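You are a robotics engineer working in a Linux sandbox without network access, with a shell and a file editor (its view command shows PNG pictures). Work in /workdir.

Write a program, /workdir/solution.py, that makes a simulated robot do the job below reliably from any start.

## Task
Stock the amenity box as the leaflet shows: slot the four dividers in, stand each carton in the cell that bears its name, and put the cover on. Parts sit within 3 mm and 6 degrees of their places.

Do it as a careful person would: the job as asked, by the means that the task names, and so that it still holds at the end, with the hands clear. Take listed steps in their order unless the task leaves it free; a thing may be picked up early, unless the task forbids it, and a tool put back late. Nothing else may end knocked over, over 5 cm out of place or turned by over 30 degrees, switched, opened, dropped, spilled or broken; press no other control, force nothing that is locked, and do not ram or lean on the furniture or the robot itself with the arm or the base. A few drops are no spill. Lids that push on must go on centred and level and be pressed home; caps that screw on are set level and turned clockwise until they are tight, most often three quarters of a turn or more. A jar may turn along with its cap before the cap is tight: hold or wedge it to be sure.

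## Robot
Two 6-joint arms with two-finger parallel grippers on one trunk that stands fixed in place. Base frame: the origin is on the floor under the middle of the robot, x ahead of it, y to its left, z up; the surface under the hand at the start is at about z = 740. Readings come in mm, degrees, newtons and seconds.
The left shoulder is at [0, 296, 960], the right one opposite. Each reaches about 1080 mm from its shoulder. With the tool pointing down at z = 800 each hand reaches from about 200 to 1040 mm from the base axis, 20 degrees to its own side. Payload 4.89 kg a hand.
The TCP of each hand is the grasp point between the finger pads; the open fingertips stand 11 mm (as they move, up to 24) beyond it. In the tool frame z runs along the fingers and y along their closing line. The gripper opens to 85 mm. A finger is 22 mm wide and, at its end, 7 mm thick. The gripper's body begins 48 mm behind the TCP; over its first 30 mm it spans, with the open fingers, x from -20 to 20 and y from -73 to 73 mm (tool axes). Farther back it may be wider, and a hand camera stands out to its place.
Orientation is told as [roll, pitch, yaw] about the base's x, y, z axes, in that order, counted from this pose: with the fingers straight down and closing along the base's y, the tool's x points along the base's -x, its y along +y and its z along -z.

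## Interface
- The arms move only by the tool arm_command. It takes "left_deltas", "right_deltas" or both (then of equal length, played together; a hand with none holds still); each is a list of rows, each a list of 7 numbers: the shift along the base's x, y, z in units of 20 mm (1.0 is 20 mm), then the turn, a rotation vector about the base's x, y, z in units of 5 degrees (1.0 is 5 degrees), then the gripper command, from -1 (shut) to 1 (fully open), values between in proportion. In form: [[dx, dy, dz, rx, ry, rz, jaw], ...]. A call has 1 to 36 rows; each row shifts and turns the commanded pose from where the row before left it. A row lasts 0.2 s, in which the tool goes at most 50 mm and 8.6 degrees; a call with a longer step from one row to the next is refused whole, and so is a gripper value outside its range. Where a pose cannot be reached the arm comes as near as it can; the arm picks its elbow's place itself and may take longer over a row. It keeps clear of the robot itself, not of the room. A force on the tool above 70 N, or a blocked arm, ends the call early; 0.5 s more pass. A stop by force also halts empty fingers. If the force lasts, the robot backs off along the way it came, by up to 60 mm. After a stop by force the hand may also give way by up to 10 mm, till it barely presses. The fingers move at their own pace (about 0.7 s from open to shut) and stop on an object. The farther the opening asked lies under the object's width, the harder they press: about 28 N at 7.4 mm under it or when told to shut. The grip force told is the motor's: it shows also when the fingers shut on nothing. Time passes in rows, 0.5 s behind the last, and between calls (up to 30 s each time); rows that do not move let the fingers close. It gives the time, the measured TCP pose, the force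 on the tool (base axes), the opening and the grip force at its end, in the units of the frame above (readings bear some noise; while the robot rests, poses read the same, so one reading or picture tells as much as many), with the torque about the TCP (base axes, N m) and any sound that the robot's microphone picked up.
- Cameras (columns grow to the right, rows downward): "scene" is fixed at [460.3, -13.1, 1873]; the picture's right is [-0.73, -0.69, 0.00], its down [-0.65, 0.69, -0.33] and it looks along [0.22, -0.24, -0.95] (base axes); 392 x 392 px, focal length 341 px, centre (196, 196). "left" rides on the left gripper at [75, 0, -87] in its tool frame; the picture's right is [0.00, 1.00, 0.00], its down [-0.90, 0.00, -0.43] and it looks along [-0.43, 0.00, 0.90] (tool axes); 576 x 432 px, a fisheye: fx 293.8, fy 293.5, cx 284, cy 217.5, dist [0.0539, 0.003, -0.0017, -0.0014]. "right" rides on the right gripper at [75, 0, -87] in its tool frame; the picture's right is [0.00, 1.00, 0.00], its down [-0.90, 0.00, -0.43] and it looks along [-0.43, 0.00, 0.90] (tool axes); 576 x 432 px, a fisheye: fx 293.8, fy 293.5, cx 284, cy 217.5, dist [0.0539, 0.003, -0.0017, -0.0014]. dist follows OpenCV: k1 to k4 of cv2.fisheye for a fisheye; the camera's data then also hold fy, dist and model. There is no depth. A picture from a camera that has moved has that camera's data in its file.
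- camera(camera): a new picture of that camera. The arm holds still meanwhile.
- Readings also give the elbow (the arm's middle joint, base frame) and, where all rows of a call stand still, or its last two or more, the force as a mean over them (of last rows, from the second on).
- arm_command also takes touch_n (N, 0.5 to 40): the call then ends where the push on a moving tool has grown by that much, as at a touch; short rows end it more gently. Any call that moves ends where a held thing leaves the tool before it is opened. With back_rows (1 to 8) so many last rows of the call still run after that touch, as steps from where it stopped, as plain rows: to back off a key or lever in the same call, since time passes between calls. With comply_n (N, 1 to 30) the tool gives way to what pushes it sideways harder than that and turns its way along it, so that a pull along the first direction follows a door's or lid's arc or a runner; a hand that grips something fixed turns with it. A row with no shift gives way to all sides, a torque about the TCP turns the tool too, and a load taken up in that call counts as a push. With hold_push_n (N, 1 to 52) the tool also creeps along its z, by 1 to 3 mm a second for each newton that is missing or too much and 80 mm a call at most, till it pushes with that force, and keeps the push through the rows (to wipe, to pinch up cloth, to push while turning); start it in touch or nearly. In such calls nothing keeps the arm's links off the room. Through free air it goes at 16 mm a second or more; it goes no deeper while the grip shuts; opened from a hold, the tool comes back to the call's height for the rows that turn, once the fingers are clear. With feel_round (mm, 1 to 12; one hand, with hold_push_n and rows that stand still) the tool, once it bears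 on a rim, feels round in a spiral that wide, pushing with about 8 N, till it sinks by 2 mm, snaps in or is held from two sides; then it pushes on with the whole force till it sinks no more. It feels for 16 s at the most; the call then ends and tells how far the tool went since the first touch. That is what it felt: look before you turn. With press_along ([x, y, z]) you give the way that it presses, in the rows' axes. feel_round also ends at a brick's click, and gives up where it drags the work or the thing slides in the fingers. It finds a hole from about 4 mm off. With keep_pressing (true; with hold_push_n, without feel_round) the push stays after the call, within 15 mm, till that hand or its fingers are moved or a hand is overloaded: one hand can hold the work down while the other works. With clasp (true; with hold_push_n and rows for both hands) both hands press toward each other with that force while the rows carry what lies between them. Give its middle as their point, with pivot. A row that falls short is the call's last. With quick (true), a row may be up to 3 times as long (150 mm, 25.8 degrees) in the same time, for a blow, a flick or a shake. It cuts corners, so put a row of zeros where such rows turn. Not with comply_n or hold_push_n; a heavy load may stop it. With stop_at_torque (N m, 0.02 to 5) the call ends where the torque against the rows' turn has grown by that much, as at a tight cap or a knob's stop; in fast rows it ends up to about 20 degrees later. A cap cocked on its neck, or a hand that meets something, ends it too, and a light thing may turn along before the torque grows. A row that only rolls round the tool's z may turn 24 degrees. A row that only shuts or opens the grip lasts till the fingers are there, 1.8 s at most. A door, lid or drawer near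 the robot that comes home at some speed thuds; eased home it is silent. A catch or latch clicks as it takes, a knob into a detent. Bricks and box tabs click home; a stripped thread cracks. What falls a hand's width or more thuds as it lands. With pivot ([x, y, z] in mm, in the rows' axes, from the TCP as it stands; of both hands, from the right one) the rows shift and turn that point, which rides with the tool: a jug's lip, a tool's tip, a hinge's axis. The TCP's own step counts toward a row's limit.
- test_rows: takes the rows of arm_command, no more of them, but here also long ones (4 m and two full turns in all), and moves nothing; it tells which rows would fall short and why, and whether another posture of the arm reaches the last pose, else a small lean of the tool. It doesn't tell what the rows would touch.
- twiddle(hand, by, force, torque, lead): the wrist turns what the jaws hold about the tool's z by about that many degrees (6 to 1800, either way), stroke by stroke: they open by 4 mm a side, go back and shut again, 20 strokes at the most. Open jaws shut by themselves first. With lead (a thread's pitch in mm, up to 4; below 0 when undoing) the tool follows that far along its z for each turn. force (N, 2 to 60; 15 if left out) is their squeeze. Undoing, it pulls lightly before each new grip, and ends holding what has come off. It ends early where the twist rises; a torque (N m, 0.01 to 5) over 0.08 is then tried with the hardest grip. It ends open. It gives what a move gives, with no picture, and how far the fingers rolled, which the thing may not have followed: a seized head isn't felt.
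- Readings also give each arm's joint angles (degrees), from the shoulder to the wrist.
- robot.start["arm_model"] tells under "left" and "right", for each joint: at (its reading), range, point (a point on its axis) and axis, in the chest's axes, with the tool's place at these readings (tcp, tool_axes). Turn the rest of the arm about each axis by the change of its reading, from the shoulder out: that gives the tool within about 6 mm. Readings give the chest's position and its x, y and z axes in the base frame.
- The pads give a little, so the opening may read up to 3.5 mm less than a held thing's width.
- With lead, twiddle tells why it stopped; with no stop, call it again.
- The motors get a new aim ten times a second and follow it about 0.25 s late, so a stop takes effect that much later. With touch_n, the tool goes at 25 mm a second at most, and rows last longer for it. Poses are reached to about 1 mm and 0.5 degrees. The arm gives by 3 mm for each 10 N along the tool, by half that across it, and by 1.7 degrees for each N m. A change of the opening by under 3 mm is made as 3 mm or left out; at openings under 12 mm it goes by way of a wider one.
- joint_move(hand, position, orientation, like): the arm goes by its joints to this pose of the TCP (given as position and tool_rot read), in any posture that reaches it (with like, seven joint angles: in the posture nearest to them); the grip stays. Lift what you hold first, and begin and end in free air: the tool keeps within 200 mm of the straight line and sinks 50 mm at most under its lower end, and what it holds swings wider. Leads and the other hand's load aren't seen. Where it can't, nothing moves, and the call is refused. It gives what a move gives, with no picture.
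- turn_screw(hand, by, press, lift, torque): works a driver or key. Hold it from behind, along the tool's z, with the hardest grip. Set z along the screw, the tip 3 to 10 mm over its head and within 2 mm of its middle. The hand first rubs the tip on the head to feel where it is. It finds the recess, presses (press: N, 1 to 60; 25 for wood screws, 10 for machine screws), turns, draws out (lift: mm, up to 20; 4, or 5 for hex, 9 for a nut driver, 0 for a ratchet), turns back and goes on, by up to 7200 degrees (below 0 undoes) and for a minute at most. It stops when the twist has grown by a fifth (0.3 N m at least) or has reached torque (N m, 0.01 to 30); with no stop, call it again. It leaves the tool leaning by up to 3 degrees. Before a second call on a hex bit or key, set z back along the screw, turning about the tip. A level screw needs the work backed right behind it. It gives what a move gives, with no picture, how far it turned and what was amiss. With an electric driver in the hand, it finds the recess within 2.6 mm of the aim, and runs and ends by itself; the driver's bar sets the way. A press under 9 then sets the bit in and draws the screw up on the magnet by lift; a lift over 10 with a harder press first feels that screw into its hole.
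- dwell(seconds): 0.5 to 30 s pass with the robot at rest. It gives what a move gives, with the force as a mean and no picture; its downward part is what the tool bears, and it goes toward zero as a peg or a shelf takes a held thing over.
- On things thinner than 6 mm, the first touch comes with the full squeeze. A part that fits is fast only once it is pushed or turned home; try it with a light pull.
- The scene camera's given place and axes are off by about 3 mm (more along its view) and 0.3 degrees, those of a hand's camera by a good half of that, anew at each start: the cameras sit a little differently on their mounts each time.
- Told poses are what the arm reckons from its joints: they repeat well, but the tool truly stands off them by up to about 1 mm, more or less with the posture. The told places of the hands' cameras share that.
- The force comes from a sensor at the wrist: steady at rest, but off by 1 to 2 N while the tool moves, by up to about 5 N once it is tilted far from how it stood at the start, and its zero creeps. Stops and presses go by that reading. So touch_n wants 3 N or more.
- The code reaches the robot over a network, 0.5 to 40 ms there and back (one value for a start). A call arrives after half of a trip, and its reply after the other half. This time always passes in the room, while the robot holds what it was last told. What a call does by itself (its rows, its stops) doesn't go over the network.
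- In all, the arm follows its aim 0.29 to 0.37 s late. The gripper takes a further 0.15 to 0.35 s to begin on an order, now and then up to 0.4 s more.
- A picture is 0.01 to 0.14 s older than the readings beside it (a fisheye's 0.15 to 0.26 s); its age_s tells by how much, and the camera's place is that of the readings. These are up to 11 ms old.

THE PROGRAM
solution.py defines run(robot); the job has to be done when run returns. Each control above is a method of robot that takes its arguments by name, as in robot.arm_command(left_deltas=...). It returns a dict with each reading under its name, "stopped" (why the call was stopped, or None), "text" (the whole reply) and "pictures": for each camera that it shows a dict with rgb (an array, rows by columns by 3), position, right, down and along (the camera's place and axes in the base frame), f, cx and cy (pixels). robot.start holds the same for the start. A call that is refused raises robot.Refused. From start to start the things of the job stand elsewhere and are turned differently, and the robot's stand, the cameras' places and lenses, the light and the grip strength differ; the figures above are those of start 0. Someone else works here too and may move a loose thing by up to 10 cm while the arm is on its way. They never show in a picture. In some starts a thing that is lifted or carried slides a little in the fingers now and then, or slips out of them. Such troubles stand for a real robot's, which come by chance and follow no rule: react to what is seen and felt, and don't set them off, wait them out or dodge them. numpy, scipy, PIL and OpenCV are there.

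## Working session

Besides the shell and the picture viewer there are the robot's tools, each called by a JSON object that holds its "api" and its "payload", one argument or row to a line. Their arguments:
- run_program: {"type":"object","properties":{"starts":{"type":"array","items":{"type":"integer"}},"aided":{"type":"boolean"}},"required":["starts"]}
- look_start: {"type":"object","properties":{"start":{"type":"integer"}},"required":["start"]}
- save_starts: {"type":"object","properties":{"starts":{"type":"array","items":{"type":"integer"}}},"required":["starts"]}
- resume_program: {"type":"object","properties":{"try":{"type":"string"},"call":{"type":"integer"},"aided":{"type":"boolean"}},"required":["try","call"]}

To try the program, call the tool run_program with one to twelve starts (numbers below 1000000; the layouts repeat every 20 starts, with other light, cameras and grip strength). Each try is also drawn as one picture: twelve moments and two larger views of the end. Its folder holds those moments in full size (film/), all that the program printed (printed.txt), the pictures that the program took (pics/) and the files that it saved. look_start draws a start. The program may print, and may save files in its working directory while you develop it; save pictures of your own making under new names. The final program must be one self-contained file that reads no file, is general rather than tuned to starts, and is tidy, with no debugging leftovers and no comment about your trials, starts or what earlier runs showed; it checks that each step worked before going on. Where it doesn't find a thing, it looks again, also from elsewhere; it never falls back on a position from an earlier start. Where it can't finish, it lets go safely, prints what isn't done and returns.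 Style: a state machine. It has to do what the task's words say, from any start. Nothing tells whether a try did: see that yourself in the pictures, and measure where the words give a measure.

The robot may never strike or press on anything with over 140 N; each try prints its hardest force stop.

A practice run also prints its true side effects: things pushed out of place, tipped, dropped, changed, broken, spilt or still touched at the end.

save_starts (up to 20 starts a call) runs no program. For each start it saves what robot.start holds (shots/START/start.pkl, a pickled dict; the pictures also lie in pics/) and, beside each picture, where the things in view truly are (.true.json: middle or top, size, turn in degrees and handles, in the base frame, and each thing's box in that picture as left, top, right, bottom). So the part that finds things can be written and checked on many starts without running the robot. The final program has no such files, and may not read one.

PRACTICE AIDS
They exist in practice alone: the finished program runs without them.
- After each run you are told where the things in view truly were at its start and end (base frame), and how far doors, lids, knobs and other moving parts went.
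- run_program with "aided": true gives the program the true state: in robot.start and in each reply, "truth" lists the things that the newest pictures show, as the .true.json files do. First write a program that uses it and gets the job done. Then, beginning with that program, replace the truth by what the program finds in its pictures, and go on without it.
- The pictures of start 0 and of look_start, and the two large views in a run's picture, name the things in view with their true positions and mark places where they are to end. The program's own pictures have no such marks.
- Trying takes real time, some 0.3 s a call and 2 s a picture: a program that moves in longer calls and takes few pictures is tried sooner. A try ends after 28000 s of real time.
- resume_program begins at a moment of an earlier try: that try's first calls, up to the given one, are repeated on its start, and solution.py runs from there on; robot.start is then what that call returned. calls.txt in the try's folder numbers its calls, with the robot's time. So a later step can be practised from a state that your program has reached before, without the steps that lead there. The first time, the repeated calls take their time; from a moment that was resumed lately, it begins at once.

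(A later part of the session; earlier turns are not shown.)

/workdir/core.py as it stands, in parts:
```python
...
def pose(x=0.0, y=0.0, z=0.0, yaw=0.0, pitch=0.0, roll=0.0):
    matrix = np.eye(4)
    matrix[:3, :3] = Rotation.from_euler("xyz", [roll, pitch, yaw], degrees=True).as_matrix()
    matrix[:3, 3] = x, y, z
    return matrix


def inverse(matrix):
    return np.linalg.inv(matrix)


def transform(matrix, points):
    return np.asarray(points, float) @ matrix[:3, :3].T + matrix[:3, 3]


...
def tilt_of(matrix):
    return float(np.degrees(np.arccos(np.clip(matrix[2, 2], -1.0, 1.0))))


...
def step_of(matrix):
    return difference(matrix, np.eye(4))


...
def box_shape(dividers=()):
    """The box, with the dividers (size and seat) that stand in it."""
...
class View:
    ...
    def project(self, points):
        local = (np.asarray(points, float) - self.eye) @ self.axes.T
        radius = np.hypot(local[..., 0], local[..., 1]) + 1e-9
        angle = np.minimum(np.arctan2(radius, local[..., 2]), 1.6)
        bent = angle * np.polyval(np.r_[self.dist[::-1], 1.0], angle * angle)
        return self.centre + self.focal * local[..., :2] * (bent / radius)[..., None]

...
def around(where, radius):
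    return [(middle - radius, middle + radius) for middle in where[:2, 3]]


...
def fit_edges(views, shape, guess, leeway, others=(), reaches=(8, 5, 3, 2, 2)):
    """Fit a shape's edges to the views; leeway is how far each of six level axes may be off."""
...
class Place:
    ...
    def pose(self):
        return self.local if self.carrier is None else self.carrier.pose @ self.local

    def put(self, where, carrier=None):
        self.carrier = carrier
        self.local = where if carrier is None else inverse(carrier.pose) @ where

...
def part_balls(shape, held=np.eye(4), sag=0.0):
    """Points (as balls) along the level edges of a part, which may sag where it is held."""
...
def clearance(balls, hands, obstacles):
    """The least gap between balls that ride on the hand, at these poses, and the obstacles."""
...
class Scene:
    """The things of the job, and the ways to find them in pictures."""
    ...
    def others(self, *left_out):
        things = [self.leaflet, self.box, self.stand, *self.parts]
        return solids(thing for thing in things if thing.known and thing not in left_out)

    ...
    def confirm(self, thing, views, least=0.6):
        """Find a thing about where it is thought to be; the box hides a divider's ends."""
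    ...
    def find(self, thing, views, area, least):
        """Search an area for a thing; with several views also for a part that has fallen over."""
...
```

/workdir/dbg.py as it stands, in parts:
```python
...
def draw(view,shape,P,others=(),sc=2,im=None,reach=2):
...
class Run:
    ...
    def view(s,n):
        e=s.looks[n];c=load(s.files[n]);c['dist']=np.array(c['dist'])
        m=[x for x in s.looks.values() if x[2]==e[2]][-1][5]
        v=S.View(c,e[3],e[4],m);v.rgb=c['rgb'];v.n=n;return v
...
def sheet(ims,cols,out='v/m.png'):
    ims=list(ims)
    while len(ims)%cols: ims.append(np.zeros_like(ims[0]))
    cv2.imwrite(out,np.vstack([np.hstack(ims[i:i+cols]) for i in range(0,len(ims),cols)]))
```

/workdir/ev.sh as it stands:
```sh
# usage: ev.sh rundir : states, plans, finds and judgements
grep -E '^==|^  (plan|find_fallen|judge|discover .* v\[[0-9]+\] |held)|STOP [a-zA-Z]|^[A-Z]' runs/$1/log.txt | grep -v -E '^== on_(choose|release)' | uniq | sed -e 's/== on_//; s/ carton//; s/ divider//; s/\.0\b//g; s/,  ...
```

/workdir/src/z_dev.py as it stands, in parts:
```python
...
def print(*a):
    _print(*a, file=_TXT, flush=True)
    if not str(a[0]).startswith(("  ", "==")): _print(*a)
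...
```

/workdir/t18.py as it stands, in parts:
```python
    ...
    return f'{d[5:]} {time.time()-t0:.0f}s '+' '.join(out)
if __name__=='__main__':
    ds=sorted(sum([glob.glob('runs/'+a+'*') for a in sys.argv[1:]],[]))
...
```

```bash
cd /workdir; for s in 1 5 9 11; do echo "#### $s"; sh ev.sh 020_start$s | grep -v -E "^  (plan|judge|discover)|^approach .* GRASP|^dropped|^search .* CHOOSE|^insert|^survey" | cut -c1-100 | uniq -c | sed 's/^ *1 //; s/^ *//' | head -48; done
```

```text
#### 1
l n7  -> 579.1 396.2 818.8 9.1 0 -0.1 F[-0.9,-0.1,-0.1] T[0.01,-0.12,-0.01] w0 g19.7 t47.7 STOP st
grasp first long -> DROPPED
find_fallen first long v[6,7,8,9] True 647.4 407.3 745 9.1 0 0
grasp first long -> CARRY
== test_drop first long share 1 roll 0 -> DROPPED
find_fallen first long v[12,13,14,15] False 
find_fallen first long v[16,17,18,19] False 
find_fallen first long v[16,17,18,19,20,21,22,23,24] False 
search first long -> FINISH
== test_skip first long -> FAILED
grasp second long -> CARRY
== test_drop second long share 1 roll 0 -> DROPPED
find_fallen second long v[27,28,29,30] True 642.6 104.4 743.5 77.6 0.1 91.4
approach second long -> SEARCH
find_fallen second long v[31,32,33,34] True 711.1 104.6 776.6 76.6 4.3 63.5
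approach second long -> SEARCH
find_fallen second long v[36,37,38,39] True 642.4 105.7 745.7 77.6 0.2 92.1
approach second long -> SEARCH
find_fallen second long v[40,41,42,43] True 643.4 104.5 742.7 77.5 -0.6 74.5
approach second long -> SEARCH
find_fallen second long v[45,46,47,48] False 
find_fallen second long v[49,50,51,52] False 
find_fallen second long v[49,50,51,52,53,54,55,56,57] False 
search second long -> FINISH
== test_skip second long -> FAILED
grasp first short -> CARRY
== test_drop first short share 0.15 roll 0 -> DROPPED
find_fallen first short v[60,61,62,63] True 668.9 280.5 741.2 11.4 0.5 -86.8
grasp first short -> SEARCH
find_fallen first short v[66,67,68,69] True 668.8 280.6 741.4 11.4 0.5 -87.4
grasp first short -> SEARCH
find_fallen first short v[72,73,74,75] True 668.9 280.5 742 11.4 0.6 -90.5
approach first short -> SEARCH
find_fallen first short v[76,77,78,79] True 668.9 280.6 741.5 11.4 0.5 -88.8
grasp first short -> SEARCH
find_fallen first short v[82,83,84,85] True 668.7 280.6 741.6 11.4 0.8 -86.6
== test_skip first short -> FAILED
l n7  -> 655.6 368.5 820.8 8.6 0 0.1 F[0.2,-1,0.5] T[0.18,0.05,-0.02] w0 g21.8 t680.1 STOP stopped
grasp second short -> DROPPED
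find_fallen second short v[88,89,90,91] False 
find_fallen second short v[92,93,94,95] False 
find_fallen second short v[92,93,94,95,96,97,98,99,100] False 
search second short -> FINISH
== test_skip second short -> FAILED
finish  -> DONE
The box is stocked and covered.
#### 5
grasp first long -> CARRY
== test_drop first long share 1 roll 0 -> DROPPED
find_fallen first long v[6,7,8,9] True 740.6 73.6 758 87.5 4.5 -3
approach first long -> SEARCH
find_fallen first long v[12,13,14,15] True 739.8 73.6 758 87.5 4.4 -1.1
grasp first long -> CARRY
held True at 738.5 70.3 811.6 87.4 0.1 0.2 d [0.2,-0,-0.1,0,-0,0]
carry first long -> REGRIP
regrip first long -> CARRY
held True at 739.1 70.9 810 87.3 0 0.2 d [0.2,0,-0.1,-0,-0,-0]
carry first long -> SLOT
slot first long -> RELEASE
check first long -> CHOOSE
grasp second long -> CARRY
== test_drop second long share 1 roll 25 -> DROPPED
find_fallen second long v[23,24,25,26] True 730.3 82.8 749.6 87.5 -0 -40.7
approach second long -> SEARCH
find_fallen second long v[28,29,30,31] False 
find_fallen second long v[32,33,34,35] False 
find_fallen second long v[32,33,34,35,36,37,38,39,40] False 
search second long -> FINISH
== test_skip second long -> FAILED
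grasp first short -> CARRY
== test_drop first short share 0 roll 0 -> DROPPED
find_fallen first short v[43,44,45,46] True 782.3 394.4 755 3.3 0.5 -89.6
grasp first short -> SEARCH
find_fallen first short v[49,50,51,52] True 782.5 394.5 754.8 3.2 0.6 -90.1
grasp first short -> SEARCH
find_fallen first short v[55,56,57,58] True 782.8 394.6 754.7 3.2 0.7 -90.5
grasp first short -> SEARCH
find_fallen first short v[61,62,63,64] True 782.6 394.7 754.7 3.3 0.5 -90.1
grasp first short -> SEARCH
find_fallen first short v[67,68,69,70] True 782.8 394.6 754.5 3.3 0.6 -90
== test_skip first short -> FAILED
grasp second short -> CARRY
== test_drop second short share 1 roll 0 -> DROPPED
find_fallen second short v[73,74,75,76] True 691.4 120.2 785.2 87.3 -0.5 -75.9
approach second short -> SEARCH
find_fallen second short v[78,79,80,81] True 722.3 63.1 766.3 87.3 0.4 -99.1
approach second short -> SEARCH
find_fallen second short v[83,84,85,86] True 682.4 34.7 750.7 87.7 0.9 -31.7
approach second short -> SEARCH
find_fallen second short v[88,89,90,91] True 806.8 85.4 758 87.5 -0.2 -120.5
approach second short -> SEARCH
find_fallen second short v[92,93,94,95] False 
find_fallen second short v[96,97,98,99] False 
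find_fallen second short v[96,97,98,99,100,101,102,103,104] False 
search second short -> FINISH
#### 9
grasp first long -> CARRY
== test_drop first long share 0.7 roll -25 -> DROPPED
find_fallen first long v[6,7,8,9] True 607.2 90.7 764.3 109.8 -5.7 88.4
approach first long -> SEARCH
find_fallen first long v[12,13,14,15] True 607.5 91.1 763.6 109.8 -5.6 88
approach first long -> SEARCH
find_fallen first long v[18,19,20,21] True 607.6 90.9 763.7 109.8 -5.6 88
approach first long -> SEARCH
find_fallen first long v[24,25,26,27] True 607.6 90.8 763.4 109.9 -5.7 88
approach first long -> SEARCH
find_fallen first long v[30,31,32,33] True 607.7 91.1 763.2 109.8 -5.6 87.6
== test_skip first long -> FAILED
grasp second long -> CARRY
== test_drop second long share 0 roll 0 -> DROPPED
find_fallen second long v[36,37,38,39] True 587.2 359.3 754.2 177.4 -0.2 89
approach second long -> SEARCH
find_fallen second long v[42,43,44,45] True 587.3 359.3 754.2 177.4 -0.1 89.1
approach second long -> SEARCH
find_fallen second long v[48,49,50,51] True 587.5 359.3 754 177.5 -0.1 89.3
approach second long -> SEARCH
find_fallen second long v[54,55,56,57] True 587.3 359.3 754.2 177.4 -0.1 88.9
approach second long -> SEARCH
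find_fallen second long v[60,61,62,63] True 587.5 359.3 754.1 177.4 -0.2 89.2
== test_skip second long -> FAILED
grasp first short -> SEARCH
find_fallen first short v[66,67,68,69] True 560.7 382.6 754.3 177.5 -0.2 -90
grasp first short -> HAND_OVER
held True at 537 373.5 797.6 177.3 -0.2 -90 d [23.6,-0.9,0.2,0,0,-0]
hand_over first short -> SET_DOWN
set_down first short -> CHOOSE
approach first short -> SEARCH
find_fallen first short v[74,75,76,77] True 710 379.5 754.5 178.3 0.4 -91.6
grasp first short -> HAND_OVER
held True at 689.8 371 797.5 179 0.4 -91.9 d [19.2,-0.8,-0.1,-0,-0.4,-0]
hand_over first short -> CARRY
== test_drop first short share 1 roll 0 -> DROPPED
find_fallen first short v[81,82,83,84] False 
find_fallen first short v[85,86,87,88] False 
find_fallen first short v[85,86,87,88,89,90,91,92,93] False 
search first short -> FINISH
== test_skip first short -> FAILED
grasp second short -> CARRY
== test_drop second short share 1 roll 0 -> DROPPED
find_fallen second short v[96,97,98,99] True 527.1 60 776.8 2.4 2.7 4.6
approach second short -> SEARCH
find_fallen second short v[101,102,103,104] False 
find_fallen second short v[105,106,107,108] False 
find_fallen second short v[105,106,107,108,109,110,111,112,113] False 
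#### 11
grasp first long -> CARRY
== test_drop first long share 0.4 roll -25 -> DROPPED
find_fallen first long v[6,7,8,9] True 670.1 171.5 750.3 142.4 -1.6 79.8
approach first long -> SEARCH
find_fallen first long v[12,13,14,15] True 670.1 171.4 750.6 142.3 -1.6 80.5
approach first long -> SEARCH
find_fallen first long v[18,19,20,21] True 669.9 171.6 750.4 142.3 -1.5 79.9
approach first long -> SEARCH
find_fallen first long v[24,25,26,27] True 670 171.7 750.2 142.3 -1.4 80
approach first long -> SEARCH
find_fallen first long v[30,31,32,33] True 669.9 171.7 750.4 142.3 -1.5 80.1
== test_skip first long -> FAILED
grasp second long -> CARRY
== test_drop second long share 0.15 roll 0 -> DROPPED
find_fallen second long v[36,37,38,39] True 695.1 303.6 754 157.1 -0.1 87.5
approach second long -> SEARCH
find_fallen second long v[42,43,44,45] True 695.2 303.5 753.9 157.1 -0.2 87.9
approach second long -> SEARCH
find_fallen second long v[48,49,50,51] True 695.1 303.5 754.1 157.1 -0.2 87.5
approach second long -> SEARCH
find_fallen second long v[54,55,56,57] True 694.9 303.4 755 157.1 -0.2 87.9
approach second long -> SEARCH
find_fallen second long v[60,61,62,63] True 695.1 303.6 754.4 157.1 -0.2 87.1
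== test_skip second long -> FAILED
grasp first short -> CARRY
== test_drop first short share 0.15 roll -25 -> DROPPED
find_fallen first short v[66,67,68,69] True 663.8 173.4 755.8 165.2 6.2 -110.1
approach first short -> SEARCH
find_fallen first short v[70,71,72,73] True 663.9 173.5 756.7 165.1 6.7 -111.1
approach first short -> SEARCH
find_fallen first short v[74,75,76,77] True 663.9 173.4 756.3 165.2 6.5 -110.8
approach first short -> SEARCH
find_fallen first short v[78,79,80,81] True 663.8 173.4 756.4 165.2 6.6 -111.2
approach first short -> SEARCH
find_fallen first short v[82,83,84,85] True 663.7 173.3 756.3 165.2 6.5 -110.9
== test_skip first short -> FAILED
grasp second short -> CARRY
== test_drop second short share 0.4 roll 0 -> DROPPED
find_fallen second short v[88,89,90,91] True 565.6 5.6 772.4 88.6 -0.2 104.4
approach second short -> SEARCH
find_fallen second short v[93,94,95,96] True 747 109.5 752.4 143.5 -3.5 83.4
grasp second short -> HAND_OVER
held True at 737.1 133.2 796.6 142.6 -3.4 83.1 d [19.5,-2.4,0.2,-0,-0.1,-0]
hand_over second short -> CARRY
held False at 608.9 -73.9 810.8 -1.2 0.1 0.1 d [0,0,0,0,0,0]
carry second short -> REGRIP
regrip second short -> CARRY
held False at 608.5 -73.7 811 -1.7 -0.2 0.2 d [0,0,0,0,0,0]
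```

```bash
cd /workdir && show(){ awk -v pat="$2" -v n="$3" -v k="$4" '$0~pat{c++} c==k&&m<n{m++; print}' runs/020_start$1/log.txt | grep -v -E "^  look|== on_choose" | sed -e 's/ T\[[^]]*\]//; s/\.0\b//g; s/, /,/g' | cut -c1-170; echo; }; show 9 "find_fallen first long" 14 1; show 9 "find_fallen second long" 14 1;  show 11 "find_fallen first long" 14 1; show 11 "find_fallen first short" 6 1; show 5 "find_fallen first short" 28 1; show 1 "find_fallen first short" 28 1
```

```text
  find_fallen first long divider v[6,7,8,9] True 607.2 90.7 764.3 109.8 -5.7 88.4
  judge first long divider False [83.1,40.9,16.8,17.8,88.4] at 617.5 94.4 764.7 109.8 -5.7 88.4
== on_search first long divider -> CHOOSE
  plan (-90,'left',0,0,0,10,7,180,0)
  l n15  -> 616.4 91.5 833 -70.2 5.6 1.7 F[0.6,-0.1,0.4] w36 g0.1 t89.3 
  truth [([633,8,755],-88,0),([583,364,756],-3,0),([618,95,765],-70,88)]
  fit#39 v[10] 311 wood lit sup 0.99 n225 at 607.5 91.3 763.9 109.8 -5.7 88.4 d [0.4,-0.5,0.5,-0,-0.1,-0] sx 0.98
  fit#40 v[10] 311 wood lit sup 0.09 n22 at 600.3 84.8 764.5 108.3 -5.7 88.4 d [-3.1,0.5,0.5,-0.2,-1.5,-0.1] sx 1.40
  fit#41 v[10] 311 wood lit sup 0.05 n12 at 616.1 94.3 764.3 109.4 -5.7 88.4 d [0.4,-0.1,0.6,-0,-0.5,-0] sx 1.16
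  fit#42 v[10] 311 wood lit sup 0.98 n224 at 607.2 92.2 764.3 109.8 -5.6 88.4 d [-7.5,0.7,0.6,-0,-0.1,-0.1] sx 1.02
  fit#43 v[10] 311 wood lit sup 0.95 n224 at 610.3 83.4 763.6 109.8 -5.7 88.4 d [1,-0.9,0.5,-0,-0.1,-0] sx 1.30
  plan (-90,'left',0,0,0,10,7,180,0)

  find_fallen second long divider v[36,37,38,39] True 587.2 359.3 754.2 177.4 -0.2 89
  judge second long divider False [353.3,15.2,6.7,85.4,89] at 587.7 370.3 754.4 177.4 -0.2 89
== on_search second long divider -> CHOOSE
  plan (-90,'left',0,0,0,10,7,180,0)
  l n8  -> 588.3 369.1 822.2 -2.6 0.2 1.1 F[0.4,0.5,0.4] w36 g0.1 t281.2 
  truth [([633,8,755],-88,0),([588,370,755],-3,90),([618,95,765],-70,88)]
  fit#156 v[40] 311 wood lit sup 0.99 n221 at 587.4 359.5 754.3 177.4 -0.2 89 d [-0.2,0.1,0.2,0,0,-0] sx 1.03
  fit#157 v[40] 311 wood lit sup 0.05 n10 at 586.8 348.4 754.2 177.4 -0.2 89 d [-0.1,0,-2,-0,-0,-0] sx 1.32
  fit#158 v[40] 311 wood lit sup 0.99 n221 at 587.4 359.5 754.3 177.4 -0.2 89 d [-0.2,0.2,-8.8,-0,0,-0] sx 1.03
  fit#159 v[40] 311 wood lit sup 0.98 n220 at 586 359.6 754.6 177.4 -0.1 89 d [-7.8,0.4,0.2,-0,0,-0.1] sx 1.07
  fit#160 v[40] 311 wood lit sup 0.98 n221 at 588.5 359.5 753.9 177.5 -0.3 89 d [7.7,-0.4,0.2,0,0,0.1] sx 1.08
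  plan (-90,'left',0,0,0,10,7,180,0)

  find_fallen first long divider v[6,7,8,9] True 670.1 171.5 750.3 142.4 -1.6 79.8
  judge first long divider False [191.8,7,2.8,53.8,79.8] at 676.8 180.1 752.2 142.4 -1.6 79.8
== on_search first long divider -> CHOOSE
  plan (-90,'left',0,0,0,10,7,180,0)
  l n10  -> 670.2 170.8 818.9 -37.6 1.7 10.2 F[0.3,0.3,0.3] w36 g0.1 t88.1 
  truth [([641,-18,755],-91,0),([696,361,756],-10,0),([677,181,753],-38,81)]
  fit#31 v[10] 311 wood lit sup 0.98 n221 at 670.5 171.8 750.5 142.3 -1.6 79.8 d [-0.2,0.2,0.5,-0,-0.1,-0] sx 1.13
  fit#32 v[10] 311 wood lit sup 0.04 n9 at 662.2 164 750.1 142.3 -1.6 79.8 d [1.6,0.1,-1.8,0,-0,0] sx 1.33
  fit#33 v[10] 311 wood lit sup 0.28 n62 at 672.1 173.5 750.3 141.3 -1.6 79.8 d [-0.4,1.2,-6.1,-0,-1.1,-0.2] sx 1.21
  fit#34 v[10] 311 wood lit sup 0.98 n221 at 669 172.9 750.8 142.3 -1.5 79.8 d [-7.3,0.7,0.5,-0,-0.1,-0.1] sx 1.16
  fit#35 v[10] 311 wood lit sup 0.96 n217 at 677.5 166.4 750.4 142.3 -1.6 79.8 d [-0,0,0.4,-0,-0.1,-0] sx 2.97
  plan (-90,'left',0,0,0,10,7,180,0)

  find_fallen first short divider v[66,67,68,69] True 663.8 173.4 755.8 165.2 6.2 -110.1
  judge first short divider False [19.2,107.1,8.3,13.4,109.9] at 661.6 163.3 752 165.2 6.2 -110.1
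== on_search first short divider -> CHOOSE
  plan None
== on_approach first short divider -> SEARCH

  find_fallen first short divider v[43,44,45,46] True 782.3 394.4 755 3.3 0.5 -89.6
  judge first short divider False [29.9,219.8,7.5,5.7,89.6] at 781.6 405.4 755.1 3.3 0.5 -89.6
== on_search first short divider -> CHOOSE
  plan (90,'left',-42,0,0,10,3.5,0,0)
  l n9  -> 740 402.4 823.4 3.4 0.7 0.4 F[0.6,1.1,-0.2] w29.2 g0.1 t399.4 
  truth [([739,91,755],-93,0),([782,431,756],3,0),([782,406,755],3,90)]
  fit#183 v[47] 113 wood lit sup 0.91 n106 at 783 395 754.7 3.3 0.5 -89.6 d [0.8,0.3,0.6,-0,0,0] sx 0.30
  plan (90,'left',-42,0,0,10,3.5,0,0)
  l n4  -> 740.8 403.1 795.7 3.4 0.7 0.4 F[0.5,0,0.1] w29.2 g0.1 t400.9 
  truth [([739,91,755],-93,0),([782,431,756],3,0),([782,406,755],3,90)]
  fit#186 v[48] 113 wood lit sup 0.80 n93 at 781.2 394.7 755 3.2 0.4 -89.6 d [-1.8,0,-0.2,0,0,-0] sx 0.30
  fit#187 v[48] 113 wood lit sup 0.15 n11 at 780.6 406 755 3.3 0.4 -89.6 d [-1.7,0.1,2.1,-0,-0.1,-0] sx 0.43
  fit#188 v[48] 113 wood lit sup 0.04 n4 at 781.8 385.9 754.9 3.8 0.4 -89.6 d [-1.7,0,0,-0,-0.5,0] sx 0.80
  fit#189 v[48] 113 wood lit sup 0.87 n101 at 783.6 394.9 754.7 3.2 0.4 -89.6 d [-8.4,0.3,-0.2,-0,0,-0] sx 0.48
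== on_approach first short divider -> GRASP
  l n1  -> 740.8 403.1 795.8 3.4 0.7 0.4 F[0.5,0,-0.1] w29.2 g0 t402 
  l n11 {'touch_n': 6} -> 741.5 403.4 784.4 3.4 0.7 0.5 F[0.5,1,0.7] w29.2 g0.1 t404.5 STOP
  l n1  -> 741.3 403.2 785.7 3.4 0.7 0.4 F[0.6,0.3,0.2] w29.2 g0.1 t405.4 
  l n4  -> 741.1 402.3 815.6 3.4 0.7 0.4 F[0.7,0.8,-0.3] w29.2 g0.1 t406.9 
== on_grasp first short divider -> SEARCH
  l n8  -> 773.8 394.6 939.9 0.5 0 0 F[1.1,0.8,-0.4] w85.1 g0 t409.2 
  truth [([739,91,755],-93,0),([782,431,756],3,0),([782,406,755],3,90)]
  fit#193 v[49] 335 wood sup 0.99 n543 at 739.7 89.3 739 -92.4 -0 0 d [0.2,0,-1,0,-0,-0.1] sx 0.25
  discover first short divider v[49] False 

  find_fallen first short divider v[60,61,62,63] True 668.9 280.5 741.2 11.4 0.5 -86.8
  judge first short divider False [81.6,252.8,6.3,23.9,86.8] at 666.7 291.3 741.8 11.4 0.5 -86.8
== on_search first short divider -> CHOOSE
  plan (90,'left',-42,-8,0,10,3.5,0,0)
  l n9  -> 623.2 279.3 810.1 10.7 -7.4 3.1 F[0.7,-0.4,0.6] w28.8 g0.1 t544.1 
  truth [([712,101,755],78,0),([655,366,756],9,0),([666,291,742],11,90)]
  fit#262 v[64] 113 wood lit sup 0.96 n111 at 669.3 280.7 741.1 11.4 0.5 -86.8 d [0.5,0,0,-0,-0,-0] sx 0.42
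  plan (90,'left',-42,-8,0,10,3.5,0,0)
  l n4  -> 623.4 280.7 783.4 10.7 -7.4 3.1 F[0.6,0,0.3] w28.8 g0 t545.8 
  truth [([712,101,755],78,0),([655,366,756],9,0),([666,291,742],11,90)]
  fit#265 v[65] 113 wood lit sup 0.90 n104 at 669.4 280.6 741.1 11.4 0.5 -86.8 d [0.1,0,-0,-0,0,-0] sx 0.50
== on_approach first short divider -> GRASP
  l n1  -> 623.4 280.7 783.4 10.7 -7.4 3.1 F[0.6,0.1,0.3] w28.8 g0 t546.8 
  l n11 {'touch_n': 6} -> 623.6 281 775.6 10.7 -7.4 3.2 F[0.7,0,0.9] w29.2 g0.3 t548.8 STOP
  l n1  -> 623.5 281.1 777.3 10.7 -7.4 3.1 F[0.2,0.1,0.2] w28.8 g0.1 t549.6 
  l n4  -> 623.6 279.9 806.6 10.7 -7.4 3.1 F[0.3,0,0.2] w29.2 g0 t551.1 
== on_grasp first short divider -> SEARCH
  l n8  -> 659.3 280.9 940.2 -0.1 0 0.1 F[0.3,-0.6,0.4] w85.3 g0 t553.4 
  truth [([712,101,755],78,0),([655,367,756],9,0),([666,291,742],11,90)]
  fit#269 v[66] 335 wood sup 0.81 n698 at 712.8 100.6 738.7 77.4 -0 0.1 d [0.1,-0.2,-1.3,0.1,-0,-0.1] sx 0.13
  fit#270 v[66] 335 wood sup 0.81 n700 at 712.8 100.6 738.7 77.4 -0 0.1 d [0.1,-9.1,-1.3,0.1,-0,-0.1] sx 0.13
  fit#271 v[66] 335 wood sup 0.82 n702 at 712.8 100.6 738.6 77.4 0 0.1 d [0,8.8,-1.4,0.1,0,-0.1] sx 0.13
  fit#272 v[66] 335 wood sup 0.81 n700 at 712.8 100.7 738.7 77.4 -0 0.1 d [-8.9,-0.1,-1.3,0.1,-0,-0.1] sx 0.13
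  fit#273 v[66] 335 wood sup 0.82 n701 at 712.8 100.6 738.6 77.4 0 0.1 d [9,-0.2,-1.4,0.1,0,-0.1] sx 0.13
```

```bash
cd /workdir && for r in 012_start1 014_start1 020_start1; do echo $r; grep -m1 -B6 "== on_grasp" runs/$r/log.txt | grep -E "^  [lr] " | cut -c1-140; done; echo; grep -B5 "== on_grasp second short.*DROPPED" runs/020_start1/log.txt | cut -c1-140; grep -c "left the tool" runs/0[12]*/log.txt | grep -v ":0"
```

```text
012_start1
  l n1  -> 579.4 396.0 799.3 9.1 0.0 -0.1 F[-0.4, 0.1, 0.2] T[-0.01, -0.05, 0.02] w19.1 g0.1 t46.4 
  l n10 {'touch_n': 6.0} -> 579.3 395.7 780.8 9.1 0.0 -0.1 F[0.2, 0.0, 0.6] T[-0.01, 0.02, 0.01] w19.1 g0.0 t49.1 
  l n4  -> 579.2 395.8 780.8 9.1 0.0 -0.1 F[0.3, 0.1, 0.6] T[0.02, 0.03, 0.05] w4.7 g24.4 t51.1 
  l n4  -> 578.9 395.7 801.1 9.1 0.1 -0.1 F[-0.4, 0.4, -0.3] T[-0.06, -0.04, -0.01] w4.7 g24.6 t52.6 
014_start1
  l n1  -> 579.8 396.3 799.1 9.1 0.1 0.0 F[-0.2, 0.5, 0.2] T[-0.07, -0.04, 0.02] w19.1 g0.1 t47.5 
  l n10 {'touch_n': 6.0} -> 579.5 395.9 780.7 9.1 0.1 0.0 F[-0.2, 0.4, 0.2] T[-0.06, -0.04, 0.02] w19.1 g0.0 t50.2 
  l n4  -> 579.5 396.0 780.7 9.2 0.1 -0.0 F[-0.3, 0.5, 0.0] T[-0.06, -0.03, 0.02] w4.7 g24.4 t52.3 
  l n7  -> 579.3 395.7 835.4 9.1 0.2 -0.1 F[-0.2, -0.3, -0.9] T[0.04, 0.0, 0.0] w4.7 g24.2 t54.4 
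020_start1
  l n1  -> 578.8 396.0 798.6 9.1 0.0 -0.1 F[-0.1, 0.1, 0.1] T[-0.02, -0.02, 0.01] w19.1 g0.1 t41.6 
  l n9 {'touch_n': 6.0} -> 579.0 396.3 781.2 9.1 0.0 -0.1 F[0.0, 0.1, 0.5] T[-0.01, 0.0, 0.01] w19.1 g0.0 t44.1 
  l n4  -> 579.0 396.3 781.2 9.1 0.0 -0.1 F[-0.1, 0.1, 0.6] T[-0.01, -0.01, 0.02] w4.7 g24.4 t46.2 
  l n7  -> 579.1 396.2 818.8 9.1 0.0 -0.1 F[-0.9, -0.1, -0.1] T[0.01, -0.12, -0.01] w0.0 g19.7 t47.7 STOP stopped in row 5 (left hand): the 

== on_approach second short divider -> GRASP
  l n1  -> 656.1 368.5 799.1 8.6 0.1 0.1 F[0.5, -0.9, 1.4] T[0.16, 0.09, -0.01] w18.7 g0.0 t674.0 
  l n10 {'touch_n': 6.0} -> 656.3 368.4 781.3 8.6 0.1 0.1 F[0.6, -0.3, 1.7] T[0.06, 0.1, 0.0] w18.7 g0.0 t676.7 
  l n4  -> 656.3 368.5 781.3 8.6 0.1 0.1 F[0.6, -0.6, 1.7] T[0.11, 0.11, 0.0] w4.7 g23.5 t678.5 
  l n7  -> 655.6 368.5 820.8 8.6 0.0 0.1 F[0.2, -1.0, 0.5] T[0.18, 0.05, -0.02] w0.0 g21.8 t680.1 STOP stopped in row 6 (left hand): the hel
== on_grasp second short divider -> DROPPED
runs/013_start2/log.txt:1
runs/013_start6/log.txt:1
runs/014_start6/log.txt:1
runs/014_start7/log.txt:1
runs/017_start22/log.txt:1
runs/017_start28/log.txt:1
runs/019_start3/log.txt:1
runs/020_start1/log.txt:2
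```

```bash
cd /workdir && cat > fall.py <<'E'
# offline replay of the searches in logged runs
from dbg import *
import sys,time
def cases(prefixes):
    for d in sorted(sum([glob.glob('runs/'+a+'*') for a in prefixes],[])):
        R=Run(d);seen=set()
        for e in R.log:
            if e[0]!='scene' or e[4] is None: continue
            n=e[1]
            if n+3 not in R.looks or any(R.looks[k][3]<80 for k in range(n,n+4)): continue
            key=(e[4],tuple(tuple(np.round(np.array(t['centre'])/6)) for t in R.truth.get(n,[]) if e[2].split()[-2] in t['name']))
            if (e[4],) in seen: continue
            seen.add((e[4],))
            yield d,n,e
def build(d,n,e):
    R=Run(d);Z=S.Scene();things=(Z.leaflet,Z.box,Z.stand,*Z.parts)
    for t,(P,c,seated,home) in zip(things,e[3]):
        if P is not None: t.put(P,{'box':Z.box,'stand':Z.stand}.get(c))
        if t in Z.parts:
            t.seated=seated and c=='box'
            if home is not None and t not in Z.dividers: t.home.put(home)
    Z.box.shape=S.box_shape([(x.shape.size,x.seat.local) for x in Z.dividers if x.seated])
    part=Z.parts[e[4]];V=[R.view(k) for k in range(n,n+4)]
    key=' '.join(part.name.split()[-2:])
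    T={tuple(t['centre']):t for k in range(n,n+4) for t in R.truth.get(k,[]) if key in t['name']}
    oth=[S.transform(o.pose,(0,0,o.shape.size[2]/2)) for o in Z.parts if o is not part and o.known and key in o.name]
    T=[t for t in T.values() if all(np.linalg.norm(o-t['centre'])>7 for o in oth)]
    t=min(T,key=lambda t:np.hypot(*(part.pose[:2,3]-t['centre'][:2]))) if T else None
    return R,Z,part,V,t
def tpose(part,t,sign=1):
    h=part.shape.size[2]
    return S.pose(*t['centre'],t['yaw'],0,sign*t['tilt'])@S.pose(z=-h/2)
def one(c):
    R,Z,part,V,t=build(*c);t0=time.time()
    ok=Z.find(part,V,S.around(part.pose,150.),0.75)
    mid=S.transform(part.pose,(0,0,part.shape.size[2]/2))
    err=np.linalg.norm(mid-t['centre']) if t else -1
    return f"{c[0][5:]} v{c[1]} {part.name[:12]:12} true {t and (t['centre'],t['yaw'],t['tilt'])} -> {'none' if not ok else 'err %.1f tilt %.0f'%(err,S.tilt_of(part.pose))} {time.time()-t0:.0f}s".replace('.0,',',').replace('.0]',']')
if __name__=='__main__':
    from multiprocessing import Pool
    for r in Pool(2).imap(one,list(cases(sys.argv[1:]))): print(r,flush=True)
E
OMP_NUM_THREADS=1 python3 fall.py 020
cat > t19.py <<'E'
from fall import *
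C={(c[0][9:],c[1]):c for c in cases([sys.argv[1]])}
ims=[]
for a in sys.argv[2:]:
    s,n,k=a.split(':');R,Z,part,V,t=build(*C['start'+s,int(n)])
    v=V[int(k)];c=v.project(t['centre']);x0,y0=int(np.clip(c[0]-150,0,276)),int(np.clip(c[1]-100,0,232))
    im=cv2.resize(v.rgb[y0:y0+200,x0:x0+300,::-1],None,fx=1.7,fy=1.7,interpolation=cv2.INTER_CUBIC);cv2.putText(im,a,(5,15),0,.5,(0,255,255),1);ims.append(im)
sheet(ims,3)
E
```

```text
020_start1 v6 first long d true ([647, 407, 756], 9, 0) -> err 0.9 tilt 0 21s
020_start1 v27 second long  true ([709, 91, 770], 77, 4) -> err 62.3 tilt 90 23s
020_start1 v60 first short  true ([666, 291, 742], 11, 90) -> err 0.8 tilt 87 14s
020_start1 v88 second short true ([656, 369, 756], 9, 0) -> err 191.2 tilt 57 13s
020_start11 v6 first long d true ([677, 181, 753], -38, 81) -> err 1.2 tilt 80 21s
020_start11 v36 second long  true ([699, 315, 755], -23, 90) -> err 1.4 tilt 87 22s
020_start11 v66 first short  true ([662, 164, 753], -15, 110) -> err 1.2 tilt 110 13s
020_start11 v88 second short true ([663, 133, 781], -5, 0) -> err 154.7 tilt 104 11s
020_start5 v6 first long d true ([739, 74, 770], 87, 4) -> err 1.0 tilt 5 20s
020_start5 v23 second long  true ([721, 92, 758], 87, 0) -> none 20s
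020_start5 v43 first short  true ([782, 406, 755], 3, 90) -> err 1.2 tilt 89 11s
020_start5 v73 second short true ([737, 33, 781], 1, 0) -> err 31.4 tilt 80 11s
020_start9 v6 first long d true ([618, 95, 765], -70, 88) -> err 0.9 tilt 88 22s
020_start9 v36 second long  true ([588, 370, 755], -3, 90) -> err 0.6 tilt 89 22s
020_start9 v66 first short  true ([576, 238, 756], -3, 0) -> err 134.6 tilt 90 11s
020_start9 v96 second short true ([635, -48, 781], 2, 0) -> err 152.3 tilt 6 10s
```

```bash
cd /workdir && python3 t19.py 020 1:12:0 2>/dev/null; python3 t19.py 020 1:27:1 1:88:1 1:88:0 11:88:1 5:23:1 5:73:1 9:96:1 9:96:0 11:88:0
```

```text
(no output)
```

View /workdir/v/m.png

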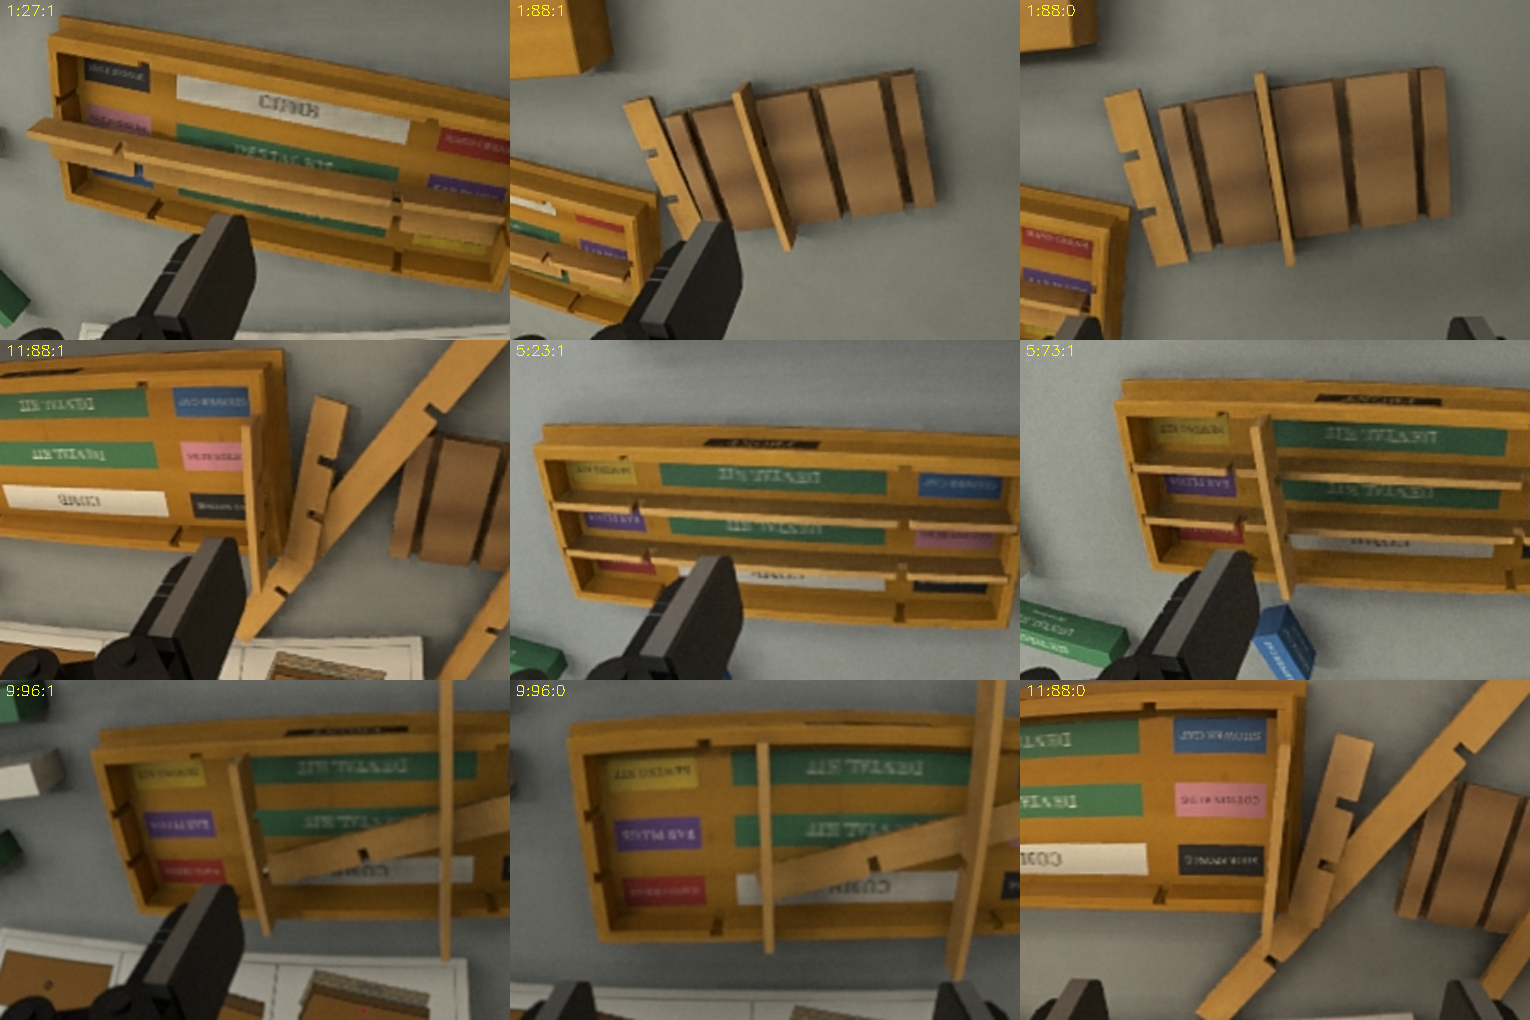

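```bash
cd /workdir && cat > t20.py <<'E'
from fall import *
C={(c[0][9:],c[1]):c for c in cases(['020'])}
ims=[]
for a,which in (('1:88','home'),('5:23','seat'),('9:66','home'),('11:88',''),('5:73',''),('9:96',''),('1:27','')):
    s,n=a.split(':');R,Z,part,V,t=build(*C['start'+s,int(n)]);Z.confirm(Z.box,V);O=Z.others(part)
    g=getattr(part,which).pose if which else tpose(part,t)
    if a=='1:27': g=S.pose(*t['centre'],t['yaw'],4)@S.pose(z=-11)
    for lee,re in((S.FALLEN,(12,8,5,3,2,2)),(S.FALLEN,(5,3,2,2)),(S.RESTING,(5,3,2,2))):
        f=S.fit_edges(V,part.shape,g,lee,O,re)
        print(a,which,re[0],'sup %.2f n%d'%(f.support,f.count),f.spread[:3].round(1),S.step_of(S.inverse(g)@f.pose).round(1),'gap %.1f'%S.clearance(S.part_balls(part.shape),[f.pose],O))
    v=V[1];im=draw(v,part.shape,f.pose,O,3);c=v.project(S.transform(f.pose,(0,0,11)));x0,y0=int(np.clip(c[0]-80,0,416))*3,int(np.clip(c[1]-70,0,292))*3
    ims.append(im[y0:y0+420,x0:x0+480])
sheet(ims[:6],3)
E
python3 t20.py
```

```text
1:88 home 12 sup 0.96 n384 [0.3 2.2 0.3] [-0.1 -0.1 -0.9 -1.   0.3 -0.1] gap -4.4
1:88 home 5 sup 0.96 n383 [0.3 2.2 0.3] [-0.  -0.2 -0.8 -1.   0.3 -0.1] gap -4.4
1:88 home 5 sup 0.95 n382 [0.4 0.1 0.2] [-0.1  0.3 -0.7 -0.   0.  -0.1] gap -4.3
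5:23 seat 12 sup 0.97 n949 [10.   1.1  0.2] [-0.   1.6 -0.9  4.7  0.  -0.1] gap -1.2
5:23 seat 5 sup 0.97 n949 [10.   1.1  0.2] [-0.   1.6 -0.9  4.6  0.  -0.1] gap -1.2
5:23 seat 5 sup 0.97 n949 [3.  0.1 0.2] [-0.  -0.2 -0.9  0.   0.  -0.1] gap -0.9
9:66 home 12 sup 0.96 n322 [0.3 2.5 0.3] [-0.4 -0.8 -1.2 -0.6  0.4 -0.1] gap -4.1
9:66 home 5 sup 0.96 n323 [0.3 2.5 0.3] [-0.4 -0.8 -1.2 -0.4  0.4 -0.1] gap -4.1
9:66 home 5 sup 0.95 n322 [0.3 0.1 0.3] [-0.5 -0.6 -0.9  0.   0.  -0.1] gap -4.1
11:88  12 sup 0.89 n325 [0.7 2.4 0.3] [-1.3 -1.1 -0.9 -0.7 -0.1 -0.4] gap -0.5
11:88  5 sup 0.89 n325 [0.6 2.4 0.3] [-1.5 -1.2 -0.8 -0.9 -0.2 -0.4] gap -0.5
11:88  5 sup 0.88 n322 [0.7 0.1 0.2] [-1.6 -0.8 -0.7 -0.  -0.  -0.4] gap -0.2
5:73  12 sup 0.98 n373 [0.4 1.9 0.2] [-0.7  0.5  0.2  1.4 -0.3 -0.4] gap 0.3
5:73  5 sup 0.98 n372 [0.4 1.9 0.2] [-0.9  0.3  0.2  0.7 -0.3 -0.4] gap 0.4
5:73  5 sup 0.99 n375 [0.4 0.1 0.2] [-0.7  0.   0.2 -0.  -0.  -0.4] gap 0.7
9:96  12 sup 1.00 n374 [0.4 1.9 0.2] [-1.9 -0.1  0.   0.4  0.   0.1] gap 0.5
9:96  5 sup 0.99 n373 [0.5 1.9 0.2] [-1.9 -0.3 -0.  -0.1  0.   0. ] gap 0.5
9:96  5 sup 0.99 n373 [0.4 0.1 0.2] [-1.9 -0.2 -0.   0.   0.   0.1] gap 0.5
1:27  12 sup 0.96 n974 [0.3 0.9 0.2] [ 0.9 -0.3 -0.4 -0.7  0.3 -0.4] gap -1.3
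1:27  5 sup 0.96 n973 [0.3 0.9 0.2] [ 0.9 -0.4 -0.4 -0.9  0.3 -0.4] gap -1.2
1:27  5 sup 0.96 n976 [0.3 0.1 0.2] [ 0.7  0.  -0.4  0.   0.1 -0.3] gap -1.6
```

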